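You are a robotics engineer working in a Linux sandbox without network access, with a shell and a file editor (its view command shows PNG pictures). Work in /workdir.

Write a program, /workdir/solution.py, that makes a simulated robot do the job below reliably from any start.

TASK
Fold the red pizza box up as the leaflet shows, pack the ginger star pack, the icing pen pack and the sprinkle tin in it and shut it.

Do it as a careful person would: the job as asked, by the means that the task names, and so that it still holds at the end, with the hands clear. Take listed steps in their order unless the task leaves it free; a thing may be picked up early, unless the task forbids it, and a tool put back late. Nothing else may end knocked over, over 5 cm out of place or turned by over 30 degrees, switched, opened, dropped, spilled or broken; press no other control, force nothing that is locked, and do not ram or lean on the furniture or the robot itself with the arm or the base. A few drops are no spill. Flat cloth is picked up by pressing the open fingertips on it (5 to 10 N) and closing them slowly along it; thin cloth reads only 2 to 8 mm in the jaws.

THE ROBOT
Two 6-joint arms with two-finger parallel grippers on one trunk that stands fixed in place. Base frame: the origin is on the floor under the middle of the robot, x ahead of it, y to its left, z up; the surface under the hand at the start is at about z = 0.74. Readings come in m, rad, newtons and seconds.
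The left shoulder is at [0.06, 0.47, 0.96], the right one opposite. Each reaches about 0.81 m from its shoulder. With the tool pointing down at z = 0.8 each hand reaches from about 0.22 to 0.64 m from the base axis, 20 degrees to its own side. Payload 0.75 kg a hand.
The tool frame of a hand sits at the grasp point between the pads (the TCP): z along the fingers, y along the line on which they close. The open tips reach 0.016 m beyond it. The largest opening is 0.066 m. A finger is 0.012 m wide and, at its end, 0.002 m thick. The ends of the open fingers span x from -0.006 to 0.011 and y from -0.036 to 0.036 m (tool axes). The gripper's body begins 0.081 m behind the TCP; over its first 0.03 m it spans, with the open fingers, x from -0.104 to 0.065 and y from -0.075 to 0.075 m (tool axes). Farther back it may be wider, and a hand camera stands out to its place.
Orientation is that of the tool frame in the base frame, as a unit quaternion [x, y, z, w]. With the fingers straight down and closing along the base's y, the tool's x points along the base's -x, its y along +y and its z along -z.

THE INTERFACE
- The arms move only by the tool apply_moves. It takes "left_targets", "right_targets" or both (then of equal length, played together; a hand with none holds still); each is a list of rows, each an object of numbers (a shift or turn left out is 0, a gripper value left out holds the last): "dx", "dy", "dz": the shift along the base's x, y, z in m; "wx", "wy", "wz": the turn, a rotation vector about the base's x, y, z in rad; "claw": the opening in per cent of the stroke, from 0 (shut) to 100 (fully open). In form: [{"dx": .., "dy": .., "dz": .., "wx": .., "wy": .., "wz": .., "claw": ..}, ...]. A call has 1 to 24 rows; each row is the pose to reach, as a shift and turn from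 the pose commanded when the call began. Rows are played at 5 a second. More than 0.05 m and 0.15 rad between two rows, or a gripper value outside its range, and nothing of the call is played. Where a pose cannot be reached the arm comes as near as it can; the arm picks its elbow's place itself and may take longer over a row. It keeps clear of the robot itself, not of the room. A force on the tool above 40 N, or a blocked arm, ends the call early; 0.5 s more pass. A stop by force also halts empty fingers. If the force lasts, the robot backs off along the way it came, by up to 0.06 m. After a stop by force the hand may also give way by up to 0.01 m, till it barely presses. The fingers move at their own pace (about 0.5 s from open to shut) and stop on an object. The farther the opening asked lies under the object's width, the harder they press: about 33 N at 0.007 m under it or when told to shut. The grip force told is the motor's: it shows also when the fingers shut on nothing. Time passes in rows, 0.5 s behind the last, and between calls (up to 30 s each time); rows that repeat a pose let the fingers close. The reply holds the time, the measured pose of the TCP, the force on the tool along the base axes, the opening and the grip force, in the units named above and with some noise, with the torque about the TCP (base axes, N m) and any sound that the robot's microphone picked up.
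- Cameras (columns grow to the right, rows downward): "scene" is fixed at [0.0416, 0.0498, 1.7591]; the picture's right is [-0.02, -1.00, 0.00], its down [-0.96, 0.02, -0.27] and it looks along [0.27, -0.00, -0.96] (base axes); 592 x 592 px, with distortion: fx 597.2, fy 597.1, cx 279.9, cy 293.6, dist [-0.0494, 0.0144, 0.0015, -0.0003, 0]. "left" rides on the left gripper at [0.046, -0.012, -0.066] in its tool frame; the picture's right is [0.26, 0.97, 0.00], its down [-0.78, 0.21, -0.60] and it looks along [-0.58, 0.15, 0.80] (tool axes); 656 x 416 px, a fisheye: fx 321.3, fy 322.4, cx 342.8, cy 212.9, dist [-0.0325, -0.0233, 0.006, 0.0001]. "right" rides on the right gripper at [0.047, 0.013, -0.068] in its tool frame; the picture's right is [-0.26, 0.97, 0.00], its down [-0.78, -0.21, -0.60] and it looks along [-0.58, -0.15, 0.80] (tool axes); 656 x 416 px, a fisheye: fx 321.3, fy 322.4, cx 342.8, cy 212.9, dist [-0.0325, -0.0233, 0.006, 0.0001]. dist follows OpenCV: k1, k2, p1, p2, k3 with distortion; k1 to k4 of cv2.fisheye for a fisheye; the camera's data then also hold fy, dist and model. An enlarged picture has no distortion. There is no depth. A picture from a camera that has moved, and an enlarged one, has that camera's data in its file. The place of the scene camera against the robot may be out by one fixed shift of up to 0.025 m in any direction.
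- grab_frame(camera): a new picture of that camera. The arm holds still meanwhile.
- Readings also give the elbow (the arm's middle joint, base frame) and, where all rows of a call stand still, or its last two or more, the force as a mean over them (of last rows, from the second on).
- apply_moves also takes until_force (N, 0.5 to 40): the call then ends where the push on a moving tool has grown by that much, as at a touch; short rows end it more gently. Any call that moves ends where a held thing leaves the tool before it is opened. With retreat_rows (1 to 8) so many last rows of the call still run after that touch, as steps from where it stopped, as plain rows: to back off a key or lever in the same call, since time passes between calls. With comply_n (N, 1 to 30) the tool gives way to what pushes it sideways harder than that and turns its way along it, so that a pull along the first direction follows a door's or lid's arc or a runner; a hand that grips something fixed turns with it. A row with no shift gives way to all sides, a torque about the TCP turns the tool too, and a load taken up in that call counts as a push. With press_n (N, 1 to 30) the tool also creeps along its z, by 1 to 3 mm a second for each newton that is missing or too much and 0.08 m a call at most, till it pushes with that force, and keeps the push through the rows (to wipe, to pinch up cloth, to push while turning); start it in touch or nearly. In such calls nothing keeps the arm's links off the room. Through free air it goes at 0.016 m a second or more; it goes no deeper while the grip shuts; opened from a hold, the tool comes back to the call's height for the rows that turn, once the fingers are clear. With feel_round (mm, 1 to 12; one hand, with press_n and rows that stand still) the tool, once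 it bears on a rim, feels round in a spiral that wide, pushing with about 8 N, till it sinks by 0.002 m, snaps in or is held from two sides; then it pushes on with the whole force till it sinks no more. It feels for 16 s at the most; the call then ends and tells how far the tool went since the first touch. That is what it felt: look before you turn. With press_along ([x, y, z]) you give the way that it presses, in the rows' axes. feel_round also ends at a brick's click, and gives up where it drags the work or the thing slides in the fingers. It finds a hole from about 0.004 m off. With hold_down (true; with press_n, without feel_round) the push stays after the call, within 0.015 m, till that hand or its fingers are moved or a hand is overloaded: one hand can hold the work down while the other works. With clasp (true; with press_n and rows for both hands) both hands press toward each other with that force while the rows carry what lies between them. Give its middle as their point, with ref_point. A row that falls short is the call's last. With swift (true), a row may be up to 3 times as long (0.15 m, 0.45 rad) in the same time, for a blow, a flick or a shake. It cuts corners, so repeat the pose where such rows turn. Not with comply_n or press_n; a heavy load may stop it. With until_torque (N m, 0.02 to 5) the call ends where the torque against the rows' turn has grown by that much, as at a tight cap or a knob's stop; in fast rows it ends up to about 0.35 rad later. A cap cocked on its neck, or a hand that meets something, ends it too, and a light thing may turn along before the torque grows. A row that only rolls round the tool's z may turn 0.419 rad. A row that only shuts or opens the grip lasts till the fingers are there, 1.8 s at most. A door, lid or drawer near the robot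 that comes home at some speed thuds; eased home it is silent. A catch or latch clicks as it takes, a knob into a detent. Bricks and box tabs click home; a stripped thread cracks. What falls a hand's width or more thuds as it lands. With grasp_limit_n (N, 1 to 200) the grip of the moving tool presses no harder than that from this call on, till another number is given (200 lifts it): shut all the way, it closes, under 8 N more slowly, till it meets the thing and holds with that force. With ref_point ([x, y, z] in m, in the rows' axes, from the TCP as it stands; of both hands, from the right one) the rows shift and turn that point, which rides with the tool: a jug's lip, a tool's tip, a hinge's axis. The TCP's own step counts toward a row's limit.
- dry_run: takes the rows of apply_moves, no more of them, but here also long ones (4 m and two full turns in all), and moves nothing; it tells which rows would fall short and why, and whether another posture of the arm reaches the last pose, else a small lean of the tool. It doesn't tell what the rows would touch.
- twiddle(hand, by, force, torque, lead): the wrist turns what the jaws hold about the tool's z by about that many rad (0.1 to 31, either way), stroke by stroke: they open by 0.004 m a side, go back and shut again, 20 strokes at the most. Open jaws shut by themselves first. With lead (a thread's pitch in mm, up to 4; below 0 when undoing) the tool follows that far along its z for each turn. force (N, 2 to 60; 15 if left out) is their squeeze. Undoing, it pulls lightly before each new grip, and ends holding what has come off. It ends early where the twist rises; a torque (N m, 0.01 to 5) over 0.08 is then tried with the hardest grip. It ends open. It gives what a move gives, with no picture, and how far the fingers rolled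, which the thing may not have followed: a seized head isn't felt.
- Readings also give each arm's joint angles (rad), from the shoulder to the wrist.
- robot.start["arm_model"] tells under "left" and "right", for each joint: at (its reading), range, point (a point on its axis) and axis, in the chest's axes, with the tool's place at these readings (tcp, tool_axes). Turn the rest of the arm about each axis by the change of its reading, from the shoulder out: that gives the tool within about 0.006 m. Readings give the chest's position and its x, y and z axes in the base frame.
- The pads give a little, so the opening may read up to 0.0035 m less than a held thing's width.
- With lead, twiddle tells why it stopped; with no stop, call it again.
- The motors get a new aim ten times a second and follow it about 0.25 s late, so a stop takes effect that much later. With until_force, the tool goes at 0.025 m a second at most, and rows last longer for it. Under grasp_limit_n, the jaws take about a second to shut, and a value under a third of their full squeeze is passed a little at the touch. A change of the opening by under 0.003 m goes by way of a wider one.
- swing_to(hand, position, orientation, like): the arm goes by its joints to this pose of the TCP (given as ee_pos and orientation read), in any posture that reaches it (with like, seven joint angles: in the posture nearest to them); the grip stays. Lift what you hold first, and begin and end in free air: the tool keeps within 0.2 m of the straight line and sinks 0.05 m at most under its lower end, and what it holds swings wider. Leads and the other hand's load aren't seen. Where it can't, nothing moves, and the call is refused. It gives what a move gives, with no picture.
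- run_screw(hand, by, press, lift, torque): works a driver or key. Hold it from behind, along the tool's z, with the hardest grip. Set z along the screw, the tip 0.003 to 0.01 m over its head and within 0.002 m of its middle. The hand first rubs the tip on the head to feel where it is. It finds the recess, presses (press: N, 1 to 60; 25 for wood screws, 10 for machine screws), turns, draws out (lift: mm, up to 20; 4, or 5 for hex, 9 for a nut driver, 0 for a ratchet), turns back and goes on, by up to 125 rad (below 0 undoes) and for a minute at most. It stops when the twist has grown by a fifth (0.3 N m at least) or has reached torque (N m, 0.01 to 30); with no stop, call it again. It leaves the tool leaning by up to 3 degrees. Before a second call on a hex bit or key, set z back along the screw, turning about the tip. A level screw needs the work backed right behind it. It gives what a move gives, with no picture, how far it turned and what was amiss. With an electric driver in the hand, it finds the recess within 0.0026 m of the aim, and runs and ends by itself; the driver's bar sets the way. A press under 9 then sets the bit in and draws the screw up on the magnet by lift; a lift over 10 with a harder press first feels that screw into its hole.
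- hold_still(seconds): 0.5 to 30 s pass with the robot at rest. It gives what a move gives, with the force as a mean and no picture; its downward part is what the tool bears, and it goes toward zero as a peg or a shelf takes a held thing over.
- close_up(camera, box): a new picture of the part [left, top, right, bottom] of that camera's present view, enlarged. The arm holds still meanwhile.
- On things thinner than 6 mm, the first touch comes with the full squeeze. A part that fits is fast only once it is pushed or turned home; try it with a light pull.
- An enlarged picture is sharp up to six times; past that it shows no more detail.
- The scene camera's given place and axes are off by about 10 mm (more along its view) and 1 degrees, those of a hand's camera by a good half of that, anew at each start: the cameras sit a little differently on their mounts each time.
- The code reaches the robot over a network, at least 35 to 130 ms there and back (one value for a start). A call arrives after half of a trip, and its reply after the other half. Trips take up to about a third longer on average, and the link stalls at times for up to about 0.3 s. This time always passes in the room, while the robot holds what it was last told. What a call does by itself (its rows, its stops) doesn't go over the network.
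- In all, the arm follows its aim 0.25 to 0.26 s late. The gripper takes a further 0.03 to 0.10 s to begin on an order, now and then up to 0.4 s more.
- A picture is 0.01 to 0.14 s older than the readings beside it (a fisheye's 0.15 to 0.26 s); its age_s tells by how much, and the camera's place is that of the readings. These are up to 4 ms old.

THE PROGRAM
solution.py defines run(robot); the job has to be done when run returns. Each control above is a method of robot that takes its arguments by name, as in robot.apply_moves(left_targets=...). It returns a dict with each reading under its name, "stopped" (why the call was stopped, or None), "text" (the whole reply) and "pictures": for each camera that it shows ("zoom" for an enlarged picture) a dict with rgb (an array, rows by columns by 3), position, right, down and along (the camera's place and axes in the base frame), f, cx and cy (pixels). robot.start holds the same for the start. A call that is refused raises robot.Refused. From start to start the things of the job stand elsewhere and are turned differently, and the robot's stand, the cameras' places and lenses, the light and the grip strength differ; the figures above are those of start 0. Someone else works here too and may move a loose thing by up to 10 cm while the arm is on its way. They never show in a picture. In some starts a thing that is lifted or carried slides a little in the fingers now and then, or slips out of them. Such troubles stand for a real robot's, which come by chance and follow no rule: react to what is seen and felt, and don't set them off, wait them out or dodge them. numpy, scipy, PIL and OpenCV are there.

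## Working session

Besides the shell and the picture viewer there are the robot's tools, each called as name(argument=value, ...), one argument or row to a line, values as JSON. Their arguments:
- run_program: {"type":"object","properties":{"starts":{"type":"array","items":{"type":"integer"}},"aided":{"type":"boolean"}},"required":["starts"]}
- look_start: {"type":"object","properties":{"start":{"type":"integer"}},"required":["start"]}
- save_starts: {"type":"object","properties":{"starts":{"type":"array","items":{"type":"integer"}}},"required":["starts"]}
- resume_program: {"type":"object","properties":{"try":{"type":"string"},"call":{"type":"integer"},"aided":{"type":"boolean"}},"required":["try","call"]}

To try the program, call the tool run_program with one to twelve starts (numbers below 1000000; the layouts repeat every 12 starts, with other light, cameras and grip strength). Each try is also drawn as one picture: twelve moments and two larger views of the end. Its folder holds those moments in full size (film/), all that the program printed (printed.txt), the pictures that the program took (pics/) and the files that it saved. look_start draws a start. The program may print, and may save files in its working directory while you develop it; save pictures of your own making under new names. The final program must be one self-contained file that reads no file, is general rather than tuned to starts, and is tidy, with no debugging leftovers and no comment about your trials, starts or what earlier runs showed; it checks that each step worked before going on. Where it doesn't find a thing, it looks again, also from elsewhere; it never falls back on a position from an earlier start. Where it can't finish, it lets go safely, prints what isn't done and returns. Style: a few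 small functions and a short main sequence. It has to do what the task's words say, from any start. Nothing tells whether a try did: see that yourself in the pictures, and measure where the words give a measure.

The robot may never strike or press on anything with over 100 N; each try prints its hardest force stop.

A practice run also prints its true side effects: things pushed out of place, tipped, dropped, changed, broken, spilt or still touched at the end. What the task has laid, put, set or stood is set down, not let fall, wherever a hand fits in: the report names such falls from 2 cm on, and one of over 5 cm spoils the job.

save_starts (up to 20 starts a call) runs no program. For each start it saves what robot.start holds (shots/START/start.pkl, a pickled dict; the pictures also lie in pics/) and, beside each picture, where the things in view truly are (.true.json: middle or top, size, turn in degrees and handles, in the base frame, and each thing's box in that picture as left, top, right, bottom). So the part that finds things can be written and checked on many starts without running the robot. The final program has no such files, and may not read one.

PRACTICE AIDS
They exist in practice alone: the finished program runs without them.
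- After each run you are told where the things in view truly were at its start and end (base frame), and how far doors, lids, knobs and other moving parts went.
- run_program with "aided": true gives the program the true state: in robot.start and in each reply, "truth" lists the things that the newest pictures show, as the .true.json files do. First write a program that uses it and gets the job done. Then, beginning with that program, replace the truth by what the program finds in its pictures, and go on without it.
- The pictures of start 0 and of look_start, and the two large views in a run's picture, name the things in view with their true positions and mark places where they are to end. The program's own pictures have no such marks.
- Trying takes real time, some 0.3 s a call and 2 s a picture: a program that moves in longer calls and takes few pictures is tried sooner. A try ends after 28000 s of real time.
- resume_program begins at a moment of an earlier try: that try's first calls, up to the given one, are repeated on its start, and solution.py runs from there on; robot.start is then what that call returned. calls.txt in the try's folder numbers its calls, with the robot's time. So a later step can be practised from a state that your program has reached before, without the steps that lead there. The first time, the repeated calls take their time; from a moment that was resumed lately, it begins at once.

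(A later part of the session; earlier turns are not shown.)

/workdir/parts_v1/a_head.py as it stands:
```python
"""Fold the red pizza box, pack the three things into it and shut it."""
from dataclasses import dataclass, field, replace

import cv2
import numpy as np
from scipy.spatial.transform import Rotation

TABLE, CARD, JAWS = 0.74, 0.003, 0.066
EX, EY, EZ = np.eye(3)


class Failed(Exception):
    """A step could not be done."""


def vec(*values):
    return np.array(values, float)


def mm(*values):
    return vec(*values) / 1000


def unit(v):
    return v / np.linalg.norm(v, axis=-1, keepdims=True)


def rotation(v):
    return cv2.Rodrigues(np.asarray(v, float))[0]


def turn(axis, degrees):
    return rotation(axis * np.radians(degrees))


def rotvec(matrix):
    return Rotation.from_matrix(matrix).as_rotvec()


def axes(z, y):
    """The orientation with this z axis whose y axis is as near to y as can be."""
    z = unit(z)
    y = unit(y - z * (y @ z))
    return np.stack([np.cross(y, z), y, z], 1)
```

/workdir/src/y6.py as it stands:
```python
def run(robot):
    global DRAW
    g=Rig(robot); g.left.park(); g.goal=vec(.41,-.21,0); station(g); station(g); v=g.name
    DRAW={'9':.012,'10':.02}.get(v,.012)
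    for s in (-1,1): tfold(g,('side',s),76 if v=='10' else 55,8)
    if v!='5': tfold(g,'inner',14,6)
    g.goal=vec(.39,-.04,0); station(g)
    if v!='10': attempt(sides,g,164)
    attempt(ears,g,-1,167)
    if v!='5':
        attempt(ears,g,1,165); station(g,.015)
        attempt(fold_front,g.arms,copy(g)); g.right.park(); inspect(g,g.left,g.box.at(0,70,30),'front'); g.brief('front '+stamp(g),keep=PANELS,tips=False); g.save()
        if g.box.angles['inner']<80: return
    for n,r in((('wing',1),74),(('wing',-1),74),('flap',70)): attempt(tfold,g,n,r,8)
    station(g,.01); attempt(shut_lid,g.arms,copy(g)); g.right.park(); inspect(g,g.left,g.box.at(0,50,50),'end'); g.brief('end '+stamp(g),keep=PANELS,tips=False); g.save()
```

```bash
cd /workdir && ls parts src tmp && wc -l parts/*.py src/dbg.py src/y6.py
```

```text
parts:
a_head.py
b_arm.py
c_box.py
d_see.py
e_calibrate.py
f_fold.py
g_pair.py
h_place.py

src:
base0.py
base1.py
bot1.py
dbg.py
e1.py
e2.py
e3.py
e4.py
fold0.py
kin.py
vis0.py
x1.py
x2.py
x3.py
x4.py
x5.py
x6.py
x7.py
x7m.py
x8.py
y1.py
y2.py
y3.py
y4.py
y5.py
y6.py

tmp:
D.pkl
a.py
blank.png
cal1.py
cal2.py
dry.py
fing.py
fing2.py
flatfit.py
fm.npy
fr.py
lay.py
leaf.png
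load.py
log.txt
m.png
plan.py
q.py
rect.png
rig2_10.pkl
rig2_5.pkl
rig2_9.pkl
rig_10.pkl
rig_9.pkl
shots.pkl
starts.png
ws.py
z.png
   46 parts/a_head.py
  260 parts/b_arm.py
   97 parts/c_box.py
   97 parts/d_see.py
  109 parts/e_calibrate.py
  111 parts/f_fold.py
  221 parts/g_pair.py
   36 parts/h_place.py
  120 src/dbg.py
   15 src/y6.py
 1112 total
```

run_program(
  starts=[9,10,5],
  aided=true,
)

```text
start 9: the program ran to its end; ended at 664 s after 334 calls; force stops 1, the hardest at 45 N; side effects: none; picture: runs/042_start9/film.png
truly, at the start (base frame, m): red pizza box middle [0.419, 0.004, 0.741], turned -177.0 degrees; ginger star pack middle [0.592, 0.305, 0.753], turned -8.0 degrees; red pizza box inside top [0.419, 0.002, 0.743], turned -177.0 degrees; icing pen pack middle [0.437, 0.298, 0.75], turned -64.0 degrees; sprinkle tin middle [0.333, 0.263, 0.753], turned -107.0 degrees; red pizza box right back ear middle [0.317, -0.115, 0.741], turned to 0.0 degrees (shut 90.0, open 0.0); red pizza box right side middle [0.311, -0.002, 0.741], turned to -0.0 degrees (shut 90.0, open 0.0); red pizza box back wall middle [0.425, -0.109, 0.741], turned to -0.0 degrees (shut 90.0, open 0.0); red pizza box inner wall middle [0.409, 0.176, 0.741], turned to -0.0 degrees (shut 90.0, open 0.0); red pizza box right lid wing middle [0.334, -0.226, 0.741], turned to 0.0 degrees (shut 90.0, open 0.0); red pizza box right front ear middle [0.305, 0.11, 0.741], turned to -0.0 degrees (shut 90.0, open 0.0); red pizza box lid middle [0.431, -0.217, 0.741], turned to 0.0 degrees (shut 90.0, open 0.0); red pizza box wall top middle [0.411, 0.147, 0.741], turned to -0.0 degrees (shut 90.0, open 0.0); red pizza box front wall middle [0.412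, 0.117, 0.741], turned to -0.0 degrees (shut 90.0, open 0.0); red pizza box left back ear middle [0.533, -0.103, 0.741], turned to 0.0 degrees (shut 90.0, open 0.0); red pizza box left side middle [0.527, 0.01, 0.741], turned to -0.0 degrees (shut 90.0, open 0.0)
truly, at the end (base frame, m): red pizza box middle [0.385, -0.061, 0.742], turned -180.0 degrees; ginger star pack middle [0.592, 0.305, 0.753], turned -8.0 degrees; red pizza box inside top [0.385, -0.062, 0.743], turned -180.0 degrees; icing pen pack middle [0.437, 0.298, 0.75], turned -64.0 degrees; sprinkle tin middle [0.333, 0.263, 0.753], turned -107.0 degrees; red pizza box inner wall middle [0.385, 0.041, 0.821], turned to 34.9 degrees (shut 90.0, open 0.0); red pizza box wall top middle [0.384, 0.049, 0.793], turned to 9.2 degrees (shut 90.0, open 0.0); red pizza box right front ear middle [0.316, 0.022, 0.779], turned to 90.6 degrees (shut 90.0, open 0.0); red pizza box front wall middle [0.385, 0.037, 0.766], turned to 65.4 degrees (shut 90.0, open 0.0); red pizza box right side middle [0.291, -0.061, 0.765], turned to 60.7 degrees (shut 90.0, open 0.0); red pizza box left front ear middle [0.485, 0.053, 0.76], turned to -1.3 degrees (shut 90.0, open 0.0); red pizza box left side middle [0.485, -0.06, 0.761], turned to 45.8 degrees (shut 90.0, open 0.0); red pizza box right back ear middle [0.311, -0.163, 0.776], turned to 50.2 degrees (shut 90.0, open 0.0); red pizza box lid flap middle [0.388, -0.385, 0.742], turned to 0.6 degrees (shut 90.0, open 0.0); red pizza box back wall middle [0.386, -0.174, 0.742], turned to -0.0 degrees (shut 90.0, open 0.0); red pizza box right lid wing middle [0.29, -0.286, 0.742], turned to 0.4 degrees (shut 90.0, open 0.0)
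truly, parts that move: red pizza box right back ear turns from 90 (shut) to 0 (open) degrees: 0 at the start, -13.9 to 88.2 on the way, 50.2 at the end; red pizza box right side turns from 90 (shut) to 0 (open) degrees: -0 at the start, -0 to 144 on the way, 60.7 at the end; red pizza box back wall turns from 90 (shut) to 0 (open) degrees: -0 at the start, -5.7 to 0.2 on the way, -0 at the end; red pizza box inner wall turns from 90 (shut) to 0 (open) degrees: -0 at the start, -0.1 to 63.6 on the way, 34.9 at the end; red pizza box right lid wing turns from 90 (shut) to 0 (open) degrees: 0 at the start, 0 to 0.6 on the way, 0.4 at the end; red pizza box right front ear turns from 90 (shut) to 0 (open) degrees: -0 at the start, -14 to 165.4 on the way, 90.6 at the end; red pizza box lid turns from 90 (shut) to 0 (open) degrees: 0 at the start, -0.5 to 0.1 on the way, 0 at the end; red pizza box wall top turns from 90 (shut) to 0 (open) degrees: -0 at the start, -0.9 to 21.7 on the way, 9.2 at the end

start 10: the program ran to its end; ended at 723 s after 378 calls; force stops 3, the hardest at 40 N; side effects: none; picture: runs/042_start10/film.png
truly, at the start (base frame, m): red pizza box middle [0.398, -0.049, 0.741], turned -174.0 degrees; ginger star pack middle [0.539, 0.25, 0.753], turned 175.0 degrees; red pizza box inside top [0.398, -0.05, 0.743], turned -174.0 degrees; icing pen pack middle [0.408, 0.267, 0.75], turned -91.0 degrees; sprinkle tin middle [0.32, 0.227, 0.753], turned 15.0 degrees; red pizza box right side middle [0.291, -0.06, 0.741], turned to -0.0 degrees (shut 90.0, open 0.0); red pizza box front wall middle [0.387, 0.064, 0.741], turned to -0.0 degrees (shut 90.0, open 0.0); red pizza box right front ear middle [0.279, 0.052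, 0.741], turned to -0.0 degrees (shut 90.0, open 0.0); red pizza box back wall middle [0.41, -0.161, 0.741], turned to -0.0 degrees (shut 90.0, open 0.0); red pizza box right back ear middle [0.302, -0.172, 0.741], turned to 0.0 degrees (shut 90.0, open 0.0); red pizza box wall top middle [0.384, 0.094, 0.741], turned to -0.0 degrees (shut 90.0, open 0.0); red pizza box left side middle [0.506, -0.038, 0.741], turned to -0.0 degrees (shut 90.0, open 0.0); red pizza box inner wall middle [0.381, 0.123, 0.741], turned to -0.0 degrees (shut 90.0, open 0.0); red pizza box left front ear middle [0.494, 0.074, 0.741], turned to -0.0 degrees (shut 90.0, open 0.0); red pizza box left back ear middle [0.517, -0.15, 0.741], turned to 0.0 degrees (shut 90.0, open 0.0); red pizza box lid middle [0.421, -0.269, 0.741], turned to 0.0 degrees (shut 90.0, open 0.0)
truly, at the end (base frame, m): red pizza box middle [0.39, -0.077, 0.741], turned -179.0 degrees; ginger star pack middle [0.539, 0.25, 0.753], turned 175.0 degrees; red pizza box inside top [0.39, -0.079, 0.743], turned -179.0 degrees; icing pen pack middle [0.407, 0.267, 0.75], turned -91.0 degrees; sprinkle tin middle [0.32, 0.227, 0.753], turned 15.0 degrees; red pizza box inner wall middle [0.389, 0.043, 0.815], turned to 40.7 degrees (shut 90.0, open 0.0); red pizza box wall top middle [0.389, 0.044, 0.786], turned to 4.8 degrees (shut 90.0, open 0.0); red pizza box right front ear middle [0.33, 0.012, 0.774], turned to 77.1 degrees (shut 90.0, open 0.0); red pizza box front wall middle [0.389, 0.026, 0.762], turned to 51.8 degrees (shut 90.0, open 0.0); red pizza box left front ear middle [0.449, 0.013, 0.774], turned to 76.8 degrees (shut 90.0, open 0.0); red pizza box right side middle [0.302, -0.078, 0.767], turned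 to 76.6 degrees (shut 90.0, open 0.0); red pizza box left side middle [0.478, -0.076, 0.767], turned to 76.2 degrees (shut 90.0, open 0.0); red pizza box right back ear middle [0.327, -0.177, 0.773], turned to 56.0 degrees (shut 90.0, open 0.0); red pizza box left back ear middle [0.45, -0.16, 0.774], turned to 90.3 degrees (shut 90.0, open 0.0); red pizza box lid flap middle [0.393, -0.402, 0.742], turned to 0.1 degrees (shut 90.0, open 0.0); red pizza box right lid wing middle [0.295, -0.303, 0.742], turned to 0.3 degrees (shut 90.0, open 0.0)
truly, parts that move: red pizza box right side turns from 90 (shut) to 0 (open) degrees: -0 at the start, -0 to 142 on the way, 76.6 at the end; red pizza box front wall turns from 90 (shut) to 0 (open) degrees: -0 at the start, -0.3 to 95.8 on the way, 51.8 at the end; red pizza box right front ear turns from 90 (shut) to 0 (open) degrees: -0 at the start, -15.6 to 114.3 on the way, 77.1 at the end; red pizza box back wall turns from 90 (shut) to 0 (open) degrees: -0 at the start, -0.3 to 0.7 on the way, 0.1 at the end; red pizza box right back ear turns from 90 (shut) to 0 (open) degrees: 0 at the start, -15.6 to 101 on the way, 56 at the end; red pizza box wall top turns from 90 (shut) to 0 (open) degrees: -0 at the start, -0.9 to 17 on the way, 4.8 at the end; red pizza box left side turns from 90 (shut) to 0 (open) degrees: -0 at the start, -0 to 141 on the way, 76.2 at the end; red pizza box inner wall turns from 90 (shut) to 0 (open) degrees: -0 at the start, -0.2 to 75.3 on the way, 40.7 at the end

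start 5: the program crashed; ended at 557 s after 303 calls; force stops 2, the hardest at 40 N; side effects: none; picture: runs/042_start5/film.png
truly, at the start (base frame, m): red pizza box middle [0.438, -0.076, 0.741], turned 159.0 degrees; ginger star pack middle [0.558, 0.371, 0.753], turned 36.0 degrees; red pizza box inside top [0.437, -0.078, 0.743], turned 159.0 degrees; icing pen pack middle [0.328, 0.369, 0.75], turned 20.0 degrees; sprinkle tin middle [0.514, 0.26, 0.753], turned -82.0 degrees; red pizza box right side middle [0.337, -0.038, 0.741], turned to -0.0 degrees (shut 90.0, open 0.0); red pizza box right back ear middle [0.297, -0.144, 0.741], turned to 0.0 degrees (shut 90.0, open 0.0); red pizza box right front ear middle [0.376, 0.067, 0.741], turned to -0.0 degrees (shut 90.0, open 0.0); red pizza box back wall middle [0.398, -0.182, 0.741], turned to -0.0 degrees (shut 90.0, open 0.0); red pizza box right lid wing middle [0.268, -0.252, 0.741], turned to 0.0 degrees (shut 90.0, open 0.0); red pizza box front wall middle [0.478, 0.03, 0.741], turned to -0.0 degrees (shut 90.0, open 0.0); red pizza box wall top middle [0.488, 0.058, 0.741], turned to -0.0 degrees (shut 90.0, open 0.0); red pizza box lid middle [0.36, -0.283, 0.741], turned to 0.0 degrees (shut 90.0, open 0.0); red pizza box inner wall middle [0.498, 0.085, 0.741], turned to -0.0 degrees (shut 90.0, open 0.0); red pizza box left side middle [0.539, -0.114, 0.741], turned to -0.0 degrees (shut 90.0, open 0.0); red pizza box left back ear middle [0.5, -0.22, 0.741], turned to 0.0 degrees (shut 90.0, open 0.0)
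truly, at the end (base frame, m): red pizza box middle [0.386, -0.035, 0.742], turned 179.0 degrees; ginger star pack middle [0.558, 0.371, 0.753], turned 36.0 degrees; red pizza box inside top [0.386, -0.036, 0.743], turned 179.0 degrees; icing pen pack middle [0.328, 0.369, 0.75], turned 20.0 degrees; sprinkle tin middle [0.514, 0.26, 0.753], turned -82.0 degrees; red pizza box right front ear middle [0.291, 0.079, 0.763], turned to 0.2 degrees (shut 90.0, open 0.0); red pizza box front wall middle [0.387, 0.079, 0.742], turned to 0.0 degrees (shut 90.0, open 0.0); red pizza box wall top middle [0.388, 0.109, 0.742], turned to 0.3 degrees (shut 90.0, open 0.0); red pizza box left front ear middle [0.477, 0.077, 0.767], turned to -1.1 degrees (shut 90.0, open 0.0); red pizza box inner wall middle [0.388, 0.138, 0.742], turned to -0.1 degrees (shut 90.0, open 0.0); red pizza box right side middle [0.289, -0.033, 0.763], turned to 55.3 degrees (shut 90.0, open 0.0); red pizza box left side middle [0.475, -0.036, 0.767], turned to 73.8 degrees (shut 90.0, open 0.0); red pizza box lid flap middle [0.381, -0.344, 0.763], turned to 73.0 degrees (shut 90.0, open 0.0); red pizza box right lid wing middle [0.301, -0.258, 0.762], turned to 77.2 degrees (shut 90.0, open 0.0); red pizza box right back ear middle [0.288, -0.146, 0.763], turned to 0.2 degrees (shut 90.0, open 0.0); red pizza box lid middle [0.383, -0.256, 0.741], turned to 0.0 degrees (shut 90.0, open 0.0)
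truly, parts that move: red pizza box right side turns from 90 (shut) to 0 (open) degrees: -0 at the start, -0 to 111.3 on the way, 55.3 at the end; red pizza box right back ear turns from 90 (shut) to 0 (open) degrees: 0 at the start, 0 to 0.4 on the way, 0.2 at the end; red pizza box right front ear turns from 90 (shut) to 0 (open) degrees: -0 at the start, -0 to 0.3 on the way, 0.2 at the end; red pizza box back wall turns from 90 (shut) to 0 (open) degrees: -0 at the start, -0.1 to 0.2 on the way, -0 at the end; red pizza box right lid wing turns from 90 (shut) to 0 (open) degrees: 0 at the start, 0 to 146.5 on the way, 77.2 at the end; red pizza box front wall turns from 90 (shut) to 0 (open) degrees: -0 at the start, -0.1 to 0.7 on the way, 0 at the end; red pizza box wall top turns from 90 (shut) to 0 (open) degrees: -0 at the start, -0.2 to 0.3 on the way, 0.3 at the end; red pizza box lid turns from 90 (shut) to 0 (open) degrees: 0 at the start, -0.3 to 0.1 on the way, 0 at the end
Traceback (most recent call last):
  File "solution.py", line 1112, in run
    station(g,.01); attempt(shut_lid,g.arms,copy(g)); g.right.park(); inspect(g,g.left,g.box.at(0,50,50),'end'); g.brief('end '+stamp(g),keep=PANELS,tips=False); g.save()
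                                                                      ~~~~~~~^^^^^^^^^^^^^^^^^^^^^^^^^^^^^^^^^^
  File "solution.py", line 1070, in inspect
    arm.travel(min(opts,key=lambda a:np.abs(arm.joints(a)-now).sum()),TABLE+.085,.02); g.shot(arm,tag)
    ~~~~~~~~~~^^^^^^^^^^^^^^^^^^^^^^^^^^^^^^^^^^^^^^^^^^^^^^^^^^^^^^^^^^^^^^^^^^^^^^^
  File "solution.py", line 279, in travel
    return self.move(*way, end) and self.settle(aim, tolerance)
                                    ~~~~~~~~~~~^^^^^^^^^^^^^^^^
  File "solution.py", line 255, in settle
    if not self.move(aim):
           ~~~~~~~~~^^^^^
  File "solution.py", line 1057, in _m
    ok=_move(self,*aims,**k)
  File "solution.py", line 241, in move
    self.reading = self.robot.apply_moves(**{self.name + "_targets": rows}, **options)
                   ~~~~~~~~~~~~~~~~~~~~~~^^^^^^^^^^^^^^^^^^^^^^^^^^^^^^^^^^^^^^^^^^^^^
Refused: row 1 steps farther than a row can; nothing moved
```

```bash
cd /workdir && cat parts/a_head.py parts/b_arm.py parts/c_box.py
```

```text
"""Fold the red pizza box, pack the three things into it and shut it."""
import re
from dataclasses import dataclass, field, replace

import cv2
import numpy as np
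from scipy.spatial.transform import Rotation

TABLE, CARD, JAWS = 0.74, 0.003, 0.066
EX, EY, EZ = np.eye(3)


class Failed(Exception):
    """A step could not be done."""


def vec(*values):
    return np.array(values, float)


def mm(*values):
    return vec(*values) / 1000


def unit(v):
    return v / np.linalg.norm(v, axis=-1, keepdims=True)


def rotation(v):
    return cv2.Rodrigues(np.asarray(v, float))[0]


def turn(axis, degrees):
    return rotation(axis * np.radians(degrees))


def rotvec(matrix):
    return Rotation.from_matrix(matrix).as_rotvec()


def axes(z, y):
    """The orientation with this z axis whose y axis is as near to y as can be."""
    z = unit(z)
    y = unit(y - z * (y @ z))
    return np.stack([np.cross(y, z), y, z], 1)


# ---------------------------------------------------------------- the arms

UPPER_ARM, FOREARM, HAND = vec(0.05955, 0, 0.3), 0.3, 0.2
JOINT_LOW, JOINT_HIGH = vec(-2.0, -1.2, 0.5, -2.4, 0.2, -3.0), vec(2.0, 1.17, 2.8, 2.4, 2.1, 3.0)
JOINT_SLACK = vec(5.3, 11, 8.5, 3, 3, 4.7) / 1000
JOINT_STIFFNESS = vec(100, 240, 240, 30, 70, 15)
TIP = mm(3.7, 0, 17)
BODY = np.array([[(-25, -78, -111), (25, 78, -81)], [(-110, -27, -130), (25, 27, -81)], [(25, -35, -111), (68, 35, -60)],
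                 [(-35, -35, -240), (35, 35, -111)], [(-25, -27, -81), (25, 27, -50)], [(-13, -15, -50), (16, 15, -18)]]) / 1000
CORNERS = np.mgrid[:2, :2, :2].reshape(3, -1).T
LATTICE = np.mgrid[:4, :4, :4].reshape(3, -1).T / 3


def forward(q):
    """TCP, tool axes and joint axes (points, directions), from the shoulder."""
    base = rotation(EZ * q[0])
    elbow = base @ rotation(EY * q[1]) @ UPPER_ARM
    fore = base @ rotation(EY * (q[1] + q[2]))
    wrist = elbow + FOREARM * fore[:, 2]
    rolled = fore @ rotation(EZ * q[3])
    tool = rolled @ rotation(EY * q[4]) @ rotation(EZ * q[5])
    points = np.array([EZ * 0, EZ * 0, elbow, wrist, wrist, wrist])
    directions = np.array([EZ, base[:, 1], base[:, 1], fore[:, 2], rolled[:, 1], tool[:, 2]])
    return wrist + HAND * tool[:, 2], tool, points, directions


def inverse(tcp, tool):
    """Joint angles for a TCP pose given from the shoulder, or None."""
    wrist, upper = tcp - HAND * tool[:, 2], np.linalg.norm(UPPER_ARM)
    cosine = (wrist @ wrist - upper ** 2 - FOREARM ** 2) / (2 * upper * FOREARM)
    if abs(cosine) >= 1:
        return None
    bend, crook = np.arccos(cosine), np.arctan2(UPPER_ARM[0], UPPER_ARM[2])
    swing = np.arctan2(wrist[1], wrist[0])
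    lift = np.arctan2(np.hypot(*wrist[:2]), wrist[2]) - np.arctan2(FOREARM * np.sin(bend), upper + FOREARM * cosine)
    rest = (rotation(EZ * swing) @ rotation(EY * (lift + bend))).T @ tool
    return vec(swing, lift - crook, bend + crook, np.arctan2(rest[1, 2], rest[0, 2]),
               np.arccos(np.clip(rest[2, 2], -1, 1)), np.arctan2(rest[2, 1], -rest[2, 0]))


@dataclass
class Aim:
    """A pose of the hand: `point` is the fingertip on the tool's +y or -y side (finger = 1, -1)
    or the middle between the tips (0), and `push` is the force to exert there."""
    point: np.ndarray
    tool: np.ndarray
    gap: float = JAWS
    finger: int = 0
    push: np.ndarray = field(default_factory=lambda: np.zeros(3))
    squeeze: float = 0.0
    rows: int = 1

    def tip(self, finger=0):
        return self.point + self.tool[:, 1] * (finger - self.finger) * self.gap / 2

    def blocks(self):
        """The hand without its fingertips, as blocks along the tool's axes from the middle between the tips."""
        blocks = BODY - TIP
        blocks[-2:, :, 1] += vec(-0.5, 0.5) * self.gap
        return blocks

    def hull(self, spread=CORNERS):
        low, high = self.blocks()[:, :, None].transpose(1, 0, 2, 3)
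        return self.tip() + (low + (high - low) * spread).reshape(-1, 3) @ self.tool.T

    def distance(self, points):
        low, high = self.blocks()[:, :, None].transpose(1, 0, 2, 3)
        local = (points - self.tip()) @ self.tool
        return np.maximum(low - local, local - high).max(-1).min(initial=1)

    def shifted(self, by, **changes):
        return replace(self, point=self.point + by, **changes)


def between(start, end):
    """The aims, one a row, that lead from one aim to another. The jaws go in steps of over 3 mm."""
    point, twist = start.tip(end.finger), rotvec(end.tool @ start.tool.T)
    need = max(np.linalg.norm(end.point - point) / 0.025, np.linalg.norm(twist) / 0.09)
    rows = max(end.rows, int(np.ceil(need + np.linalg.norm(end.push - start.push) / 12)))
    steps = max(int(abs(end.gap - end.squeeze - start.gap + start.squeeze) / 0.0033), 1)
    times = np.arange(1, rows + 1) / rows
    return [Aim(point + (end.point - point) * t, rotation(twist * t) @ start.tool,
                start.gap + (end.gap - start.gap) * jaws, end.finger, start.push + (end.push - start.push) * t,
                start.squeeze + (end.squeeze - start.squeeze) * jaws)
            for t, jaws in zip(times, np.round(times * steps) / steps)]


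class Arm:
    """One arm with its camera. `error` holds the joints' offsets and the shifts and turns of
    the shoulder and of the camera's mount."""

    def __init__(self, robot, name):
        self.robot, self.name, self.side = robot, name, 1 if name == "left" else -1
        self.shoulder = vec(0.06, 0.47 * self.side, 0.96)
        self.error, self.mask, self.obstacles = np.zeros(18), None, np.zeros((0, 3))
        self.reading, picture = robot.start, robot.start["pictures"][name]
        tcp, tool = self.read_pose()
        self.mount = tool.T @ (picture["position"] - tcp), tool.T @ picture_axes(picture)
        self.restart()
        self.command = self.command_for(self.aim)

    def read_pose(self):
        return vec(*self.reading[self.name + "_ee_pos"]), \
            Rotation.from_quat(self.reading[self.name + "_orientation"]).as_matrix()

    def read_joints(self):
        tcp, tool = self.read_pose()
        q = inverse(tcp - self.shoulder, tool)
        if q is None:
            q = vec(*self.reading[self.name + "_joint angles"])[[0, 1, 3, 4, 5, 6]]
            q[[0, 3, 5]] *= -self.side
        return q

    def gap(self):
        return self.reading[self.name + "_grip_width"]

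    def grip(self):
        return self.reading[self.name + "_gripper_force"]

    def true_pose(self, q, error=None):
        error = self.error if error is None else error
        tcp, tool = forward(q + error[:6])[:2]
        lean = rotation(error[9:12])
        return self.shoulder + error[6:9] + lean @ tcp, lean @ tool

    def camera(self, q, error=None):
        error = self.error if error is None else error
        tcp, tool = self.true_pose(q, error)
        return tcp + tool @ (self.mount[0] + error[12:15]), tool @ rotation(error[15:]) @ self.mount[1]

    def now(self):
        tcp, tool = self.true_pose(self.read_joints())
        return Aim(tcp + tool @ TIP, tool, min(self.gap(), JAWS))

    def joints(self, aim):
        """The joint readings at which the hand truly is at this aim, or None."""
        back = rotation(-self.error[9:12])
        q = inverse(back @ (aim.tip() - aim.tool @ TIP - self.shoulder - self.error[6:9]), back @ aim.tool)
        return None if q is None else q - self.error[:6]

    def comfort(self, *aims, avoid=np.zeros((0, 3)), floor=-9):
        """How well the aims keep off the joints' ends, the table, the robot's plate, the obstacles and
        the points to avoid (1 is ample). The reckoning ends once it is below `floor`."""
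        worst, last = 1.2, None
        for aim in aims:
            q = self.joints(aim)
            if q is None or last is not None and np.abs(q - last).max() > 2:
                return -9
            worst, last = min(worst, np.min([q - JOINT_LOW, JOINT_HIGH - q]) / 0.3), q
        for aim in aims:
            if worst < floor:
                break
            hull = aim.hull()
            room = [np.min(hull[:, 2]) - TABLE, np.maximum(hull[:, 0] - 0.19, hull[:, 2] - 0.84).min(),
                    aim.distance(self.obstacles), aim.distance(avoid)]
            worst = min(worst, min(room) / 0.015)
        return worst

    def restart(self):
        """Take the measured pose as the commanded one, as the robot does after a stop."""
        self.command, self.aim = self.read_pose(), self.now()
        self.q, self.lead = self.read_joints(), np.zeros(6)

    def command_for(self, aim):
        """The pose to command: ahead of the joints by their friction and their give under weight and push."""
        tcp, _, points, directions = forward(self.q)
        torque = np.cross(directions, aim.point - self.shoulder - points) @ aim.push
        for place, weight, joints in ((points[2], 7.5, 2), (points[3], 5.8, 3), (tcp, 1.4, 6)):
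            torque[:joints] += weight * np.cross(directions, place - points)[:joints, 2]
        tcp, tool = forward(self.q + self.lead + torque / JOINT_STIFFNESS)[:2]
        return tcp + self.shoulder, tool

    def advance(self, aim):
        q = self.joints(aim)
        if q is None:
            raise Failed(f"the {self.name} arm cannot reach {aim.point.round(3)}")
        self.lead = np.clip(self.lead + 6 * (q - self.q), -JOINT_SLACK, JOINT_SLACK)
        self.aim, self.q = aim, q
        self.command = self.command_for(aim)

    def move(self, *aims, press=0, carrying=False, **options):
        """Pass through the aims, pressing down with this force. False if the robot stopped on the way;
        card that slips from the jaws counts as a stop only while carrying."""
        if press:
            options.update(press_n=press, press_along=[0, 0, -1])
        path = [step for start, end in zip((self.aim,) + aims, aims) for step in between(start, end)]
        while path:
            rows, (start, start_tool) = [], self.command
            for aim in path[:24]:
                self.advance(aim)
                (tcp, tool), claw = self.command, np.clip(100 * (aim.gap - aim.squeeze) / JAWS, 0, 100)
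                values = [*(tcp - start), *rotvec(tool @ start_tool.T), claw]
                rows.append(dict(zip(("dx", "dy", "dz", "wx", "wy", "wz", "claw"), map(float, values))))
            self.reading = self.robot.apply_moves(**{self.name + "_targets": rows}, **options)
            slip = re.search(r"row (\d+).*left the tool", self.reading["stopped"] or "")
            if self.reading["stopped"] or any("out of reach" in key for key in self.reading):
                self.restart()
                if carrying or not slip:
                    return False
            path = path[int(slip[1]) if slip else 24:]
            if slip and path:
                path = between(self.aim, path[0]) + path[1:]
        return True

    def settle(self, aim, tolerance=0.001):
        """Go to an aim in free air and trim away what the soft joints leave over."""
        for _ in range(5):
            if not self.move(aim):
                return False
            miss = self.q - self.read_joints()
            self.q -= miss
            self.command = self.command_for(aim)
            if np.linalg.norm(self.now().point - aim.tip()) < tolerance and np.abs(miss).max() < 6 * tolerance:
                break
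            self.lead = np.where(np.abs(miss) > 0.001, np.sign(miss) * JOINT_SLACK, self.lead)
        return True

    def travel(self, aim, height, tolerance=0.001):
        """Go to the aim by the joints, with the whole hand at least at this height on the way."""
        def raised(a):
            lowest = min(a.hull()[:, 2].min(), a.tip(1)[2], a.tip(-1)[2])
            return a.shifted(EZ * max(height - lowest, 0), push=EZ * 0, squeeze=a.squeeze, rows=1)

        start, end = raised(self.aim), raised(aim)
        first, last = self.joints(start), self.joints(end)
        if first is None or last is None:
            raise Failed(f"the {self.name} arm finds no way to {aim.point.round(3)}")
        count, way = int(np.abs(last - first).max() / 0.15) + 1, [start]
        for t in np.arange(1, count) / count:
            tcp, tool = self.true_pose(first + (last - first) * t)
            way.append(raised(replace(end, point=tcp + tool @ TIP, tool=tool, finger=0)))
        return self.move(*way, end) and self.settle(aim, tolerance)

    def park(self, height=TABLE + 0.15):
        aim = Aim(vec(0.3, 0.4 * self.side, 0.98), axes(-EZ, EY))
        if np.linalg.norm(self.aim.tip() - aim.point) > 0.02:
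            self.travel(aim, height, 0.05)

    def stances(self, target, leans):
        """Orientations of the tool that lean away from the shoulder by these angles, the least first."""
        out = unit((target - self.shoulder) * vec(1, 1, 0))
        for lean in leans:
            for heading in (0, -45, 45) if lean else (0,):
                pointing = turn(turn(EZ, heading) @ np.cross(out, EZ), lean) @ -EZ
                yield from (axes(pointing, turn(EZ, roll) @ out) for roll in range(0, 360, 45))

    def look(self):
        picture = self.robot.grab_frame(camera=self.name)["pictures"][self.name]
        return View(picture, self, self.read_joints())


def choose(options, avoid=np.zeros((0, 3))):
    """The most comfortable of the options (arm, aims, ...), the first one among equals, and its comfort."""
    best, most = None, -8
    for option in options:
        comfort = option[0].comfort(*option[1], avoid=avoid, floor=most)
        if comfort > most + 0.05:
            best, most = option, comfort
    return best, most

# ---------------------------------------------------------------- the box
# Blank coordinates in mm: x across the box, y toward its front wall, the origin in the middle of its floor.

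class Panel:
    """A convex piece of card that turns about a crease of its parent."""

    def __init__(self, parent, corners, pivot=(0, 0), axis=(0, 0)):
        self.parent, self.pivot, self.axis = parent, mm(*pivot, 0), vec(*axis, 0)
        self.corners = np.array([mm(x, y, 0) for x, y in corners])
        sides = np.roll(self.corners, -1, 0) - self.corners
        outward = unit(np.cross(sides, EZ))
        outward *= np.sign(outward[0] @ (self.corners[0] - self.corners.mean(0)))
        self.planes = np.vstack([EZ, -EZ, outward])
        self.offsets = np.r_[CARD / 2, CARD / 2, (outward * self.corners).sum(1)]
        rim = [(corner + side * (i + 0.5) / count, out) for corner, side, out in zip(self.corners, sides, outward)
               for count in [int(np.linalg.norm(side) / 0.004)] for i in range(count)]
        self.rim, self.rim_normals = np.array(rim).transpose(1, 0, 2)


def cut_blank():
    def across(*half):
        return list(half) + [(-x, y) for x, y in half[::-1]]

    panels = {
        "floor": Panel(None, across((81.5, 86.6), (81.5, -86.5))),
        "front": Panel("floor", across((83, 139.5), (83, 94), (81.5, 86.6)), (0, 86.6), (1, 0)),
        "top": Panel("front", across((78.6, 146.6), (79, 139.5)), (0, 139.5), (1, 0)),
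        "inner": Panel("top", across((75.2, 196.3), (78.6, 146.6)), (0, 146.6), (1, 0)),
        "back": Panel("floor", across((81.5, -86.5), (81.5, -139.5)), (0, -86.5), (-1, 0)),
        "lid": Panel("back", across((77.3, -139.5), (77.3, -302.7)), (0, -139.5), (-1, 0)),
        "flap": Panel("lid", across((72, -302.7), (60, -347)), (0, -302.7), (-1, 0))}
    for s in (1, -1):
        def own(*corners):
            return [(s * x, y) for x, y in corners]

        side = ("side", s)
        panels[side] = Panel("floor", own((81.5, 83.2), (134.7, 83.2), (134.7, -83.2), (81.5, -83.2)),
                             (81.5 * s, 0), (0, -s))
        for e in (1, -1):
            ear = own((84.3, 83.2 * e), (84.3, 142.3 * e), (122.5, 142.3 * e), (132.8, 122 * e), (132.8, 83.2 * e))
            panels["ear", s, e] = Panel(side, ear, (0, 83.2 * e), (e, 0))
        wing = own((77.3, -146.5), (85, -148.5), (94.5, -155), (101.5, -162.5), (112, -178.5), (121.3, -195),
                   (121.3, -277.5), (77.3, -296))
        panels["wing", s] = Panel("lid", wing, (77.3 * s, 0), (0, -s))
        panels["tab", s] = Panel("inner", own((27, 196.3), (30, 199.6), (60.7, 199.6), (63.3, 196.3)))
    return panels


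PANELS = cut_blank()


@dataclass
class Box:
    """Where the floor lies (x, y, yaw) and how far each crease is folded (degrees)."""
    pose: np.ndarray
    angles: dict = field(default_factory=dict)

    def frames(self):
        """For each panel, the turn and shift from blank coordinates to the base frame."""
        out = {"floor": (rotation(EZ * self.pose[2]), vec(*self.pose[:2], TABLE + CARD / 2))}
        for name, panel in list(PANELS.items())[1:]:
            spin, shift = out[panel.parent]
            fold = turn(panel.axis, self.angles.get(name, 0))
            out[name] = spin @ fold, shift + spin @ (panel.pivot - fold @ panel.pivot)
        return out

    def bent(self, angles):
        return Box(self.pose, {**self.angles, **angles})

    def rims(self):
        """Points on the rims of the panels that stand up from the table."""
        points = np.vstack([PANELS[name].rim[::3] @ spin.T + shift for name, (spin, shift) in self.frames().items()])
        return points[points[:, 2] > TABLE + 0.01]

    def way(self, x, y, z=0):
        return rotation(EZ * self.pose[2]) @ vec(x, y, z)

    def at(self, x, y, z=0):
        """The point x, y mm from the floor's middle and z mm over the table."""
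        return vec(*self.pose[:2], TABLE) + self.way(x, y, z) / 1000


def cast(frames, eye, points):
    """For the rays from the eye through the points: the first panel met (-1 for none) and whether on a red face."""
    nearest, which, face = np.full(len(points), np.inf), np.full(len(points), -1), np.zeros(len(points), bool)
    for index, (name, panel) in enumerate(PANELS.items()):
        spin, shift = frames[name]
        planes = panel.planes @ spin.T
        rate = (points - eye) @ planes.T + 1e-12
        reach = (panel.offsets - planes @ (eye - shift)) / rate
        entries = np.where(rate < 0, reach, -np.inf)
        entry = entries.max(1)
        hit = (entry < np.where(rate > 0, reach, np.inf).min(1)) & (entry > 0) & (entry < nearest)
        nearest[hit], which[hit], face[hit] = entry[hit], index, entries.argmax(1)[hit] < 2
    return which, face
```

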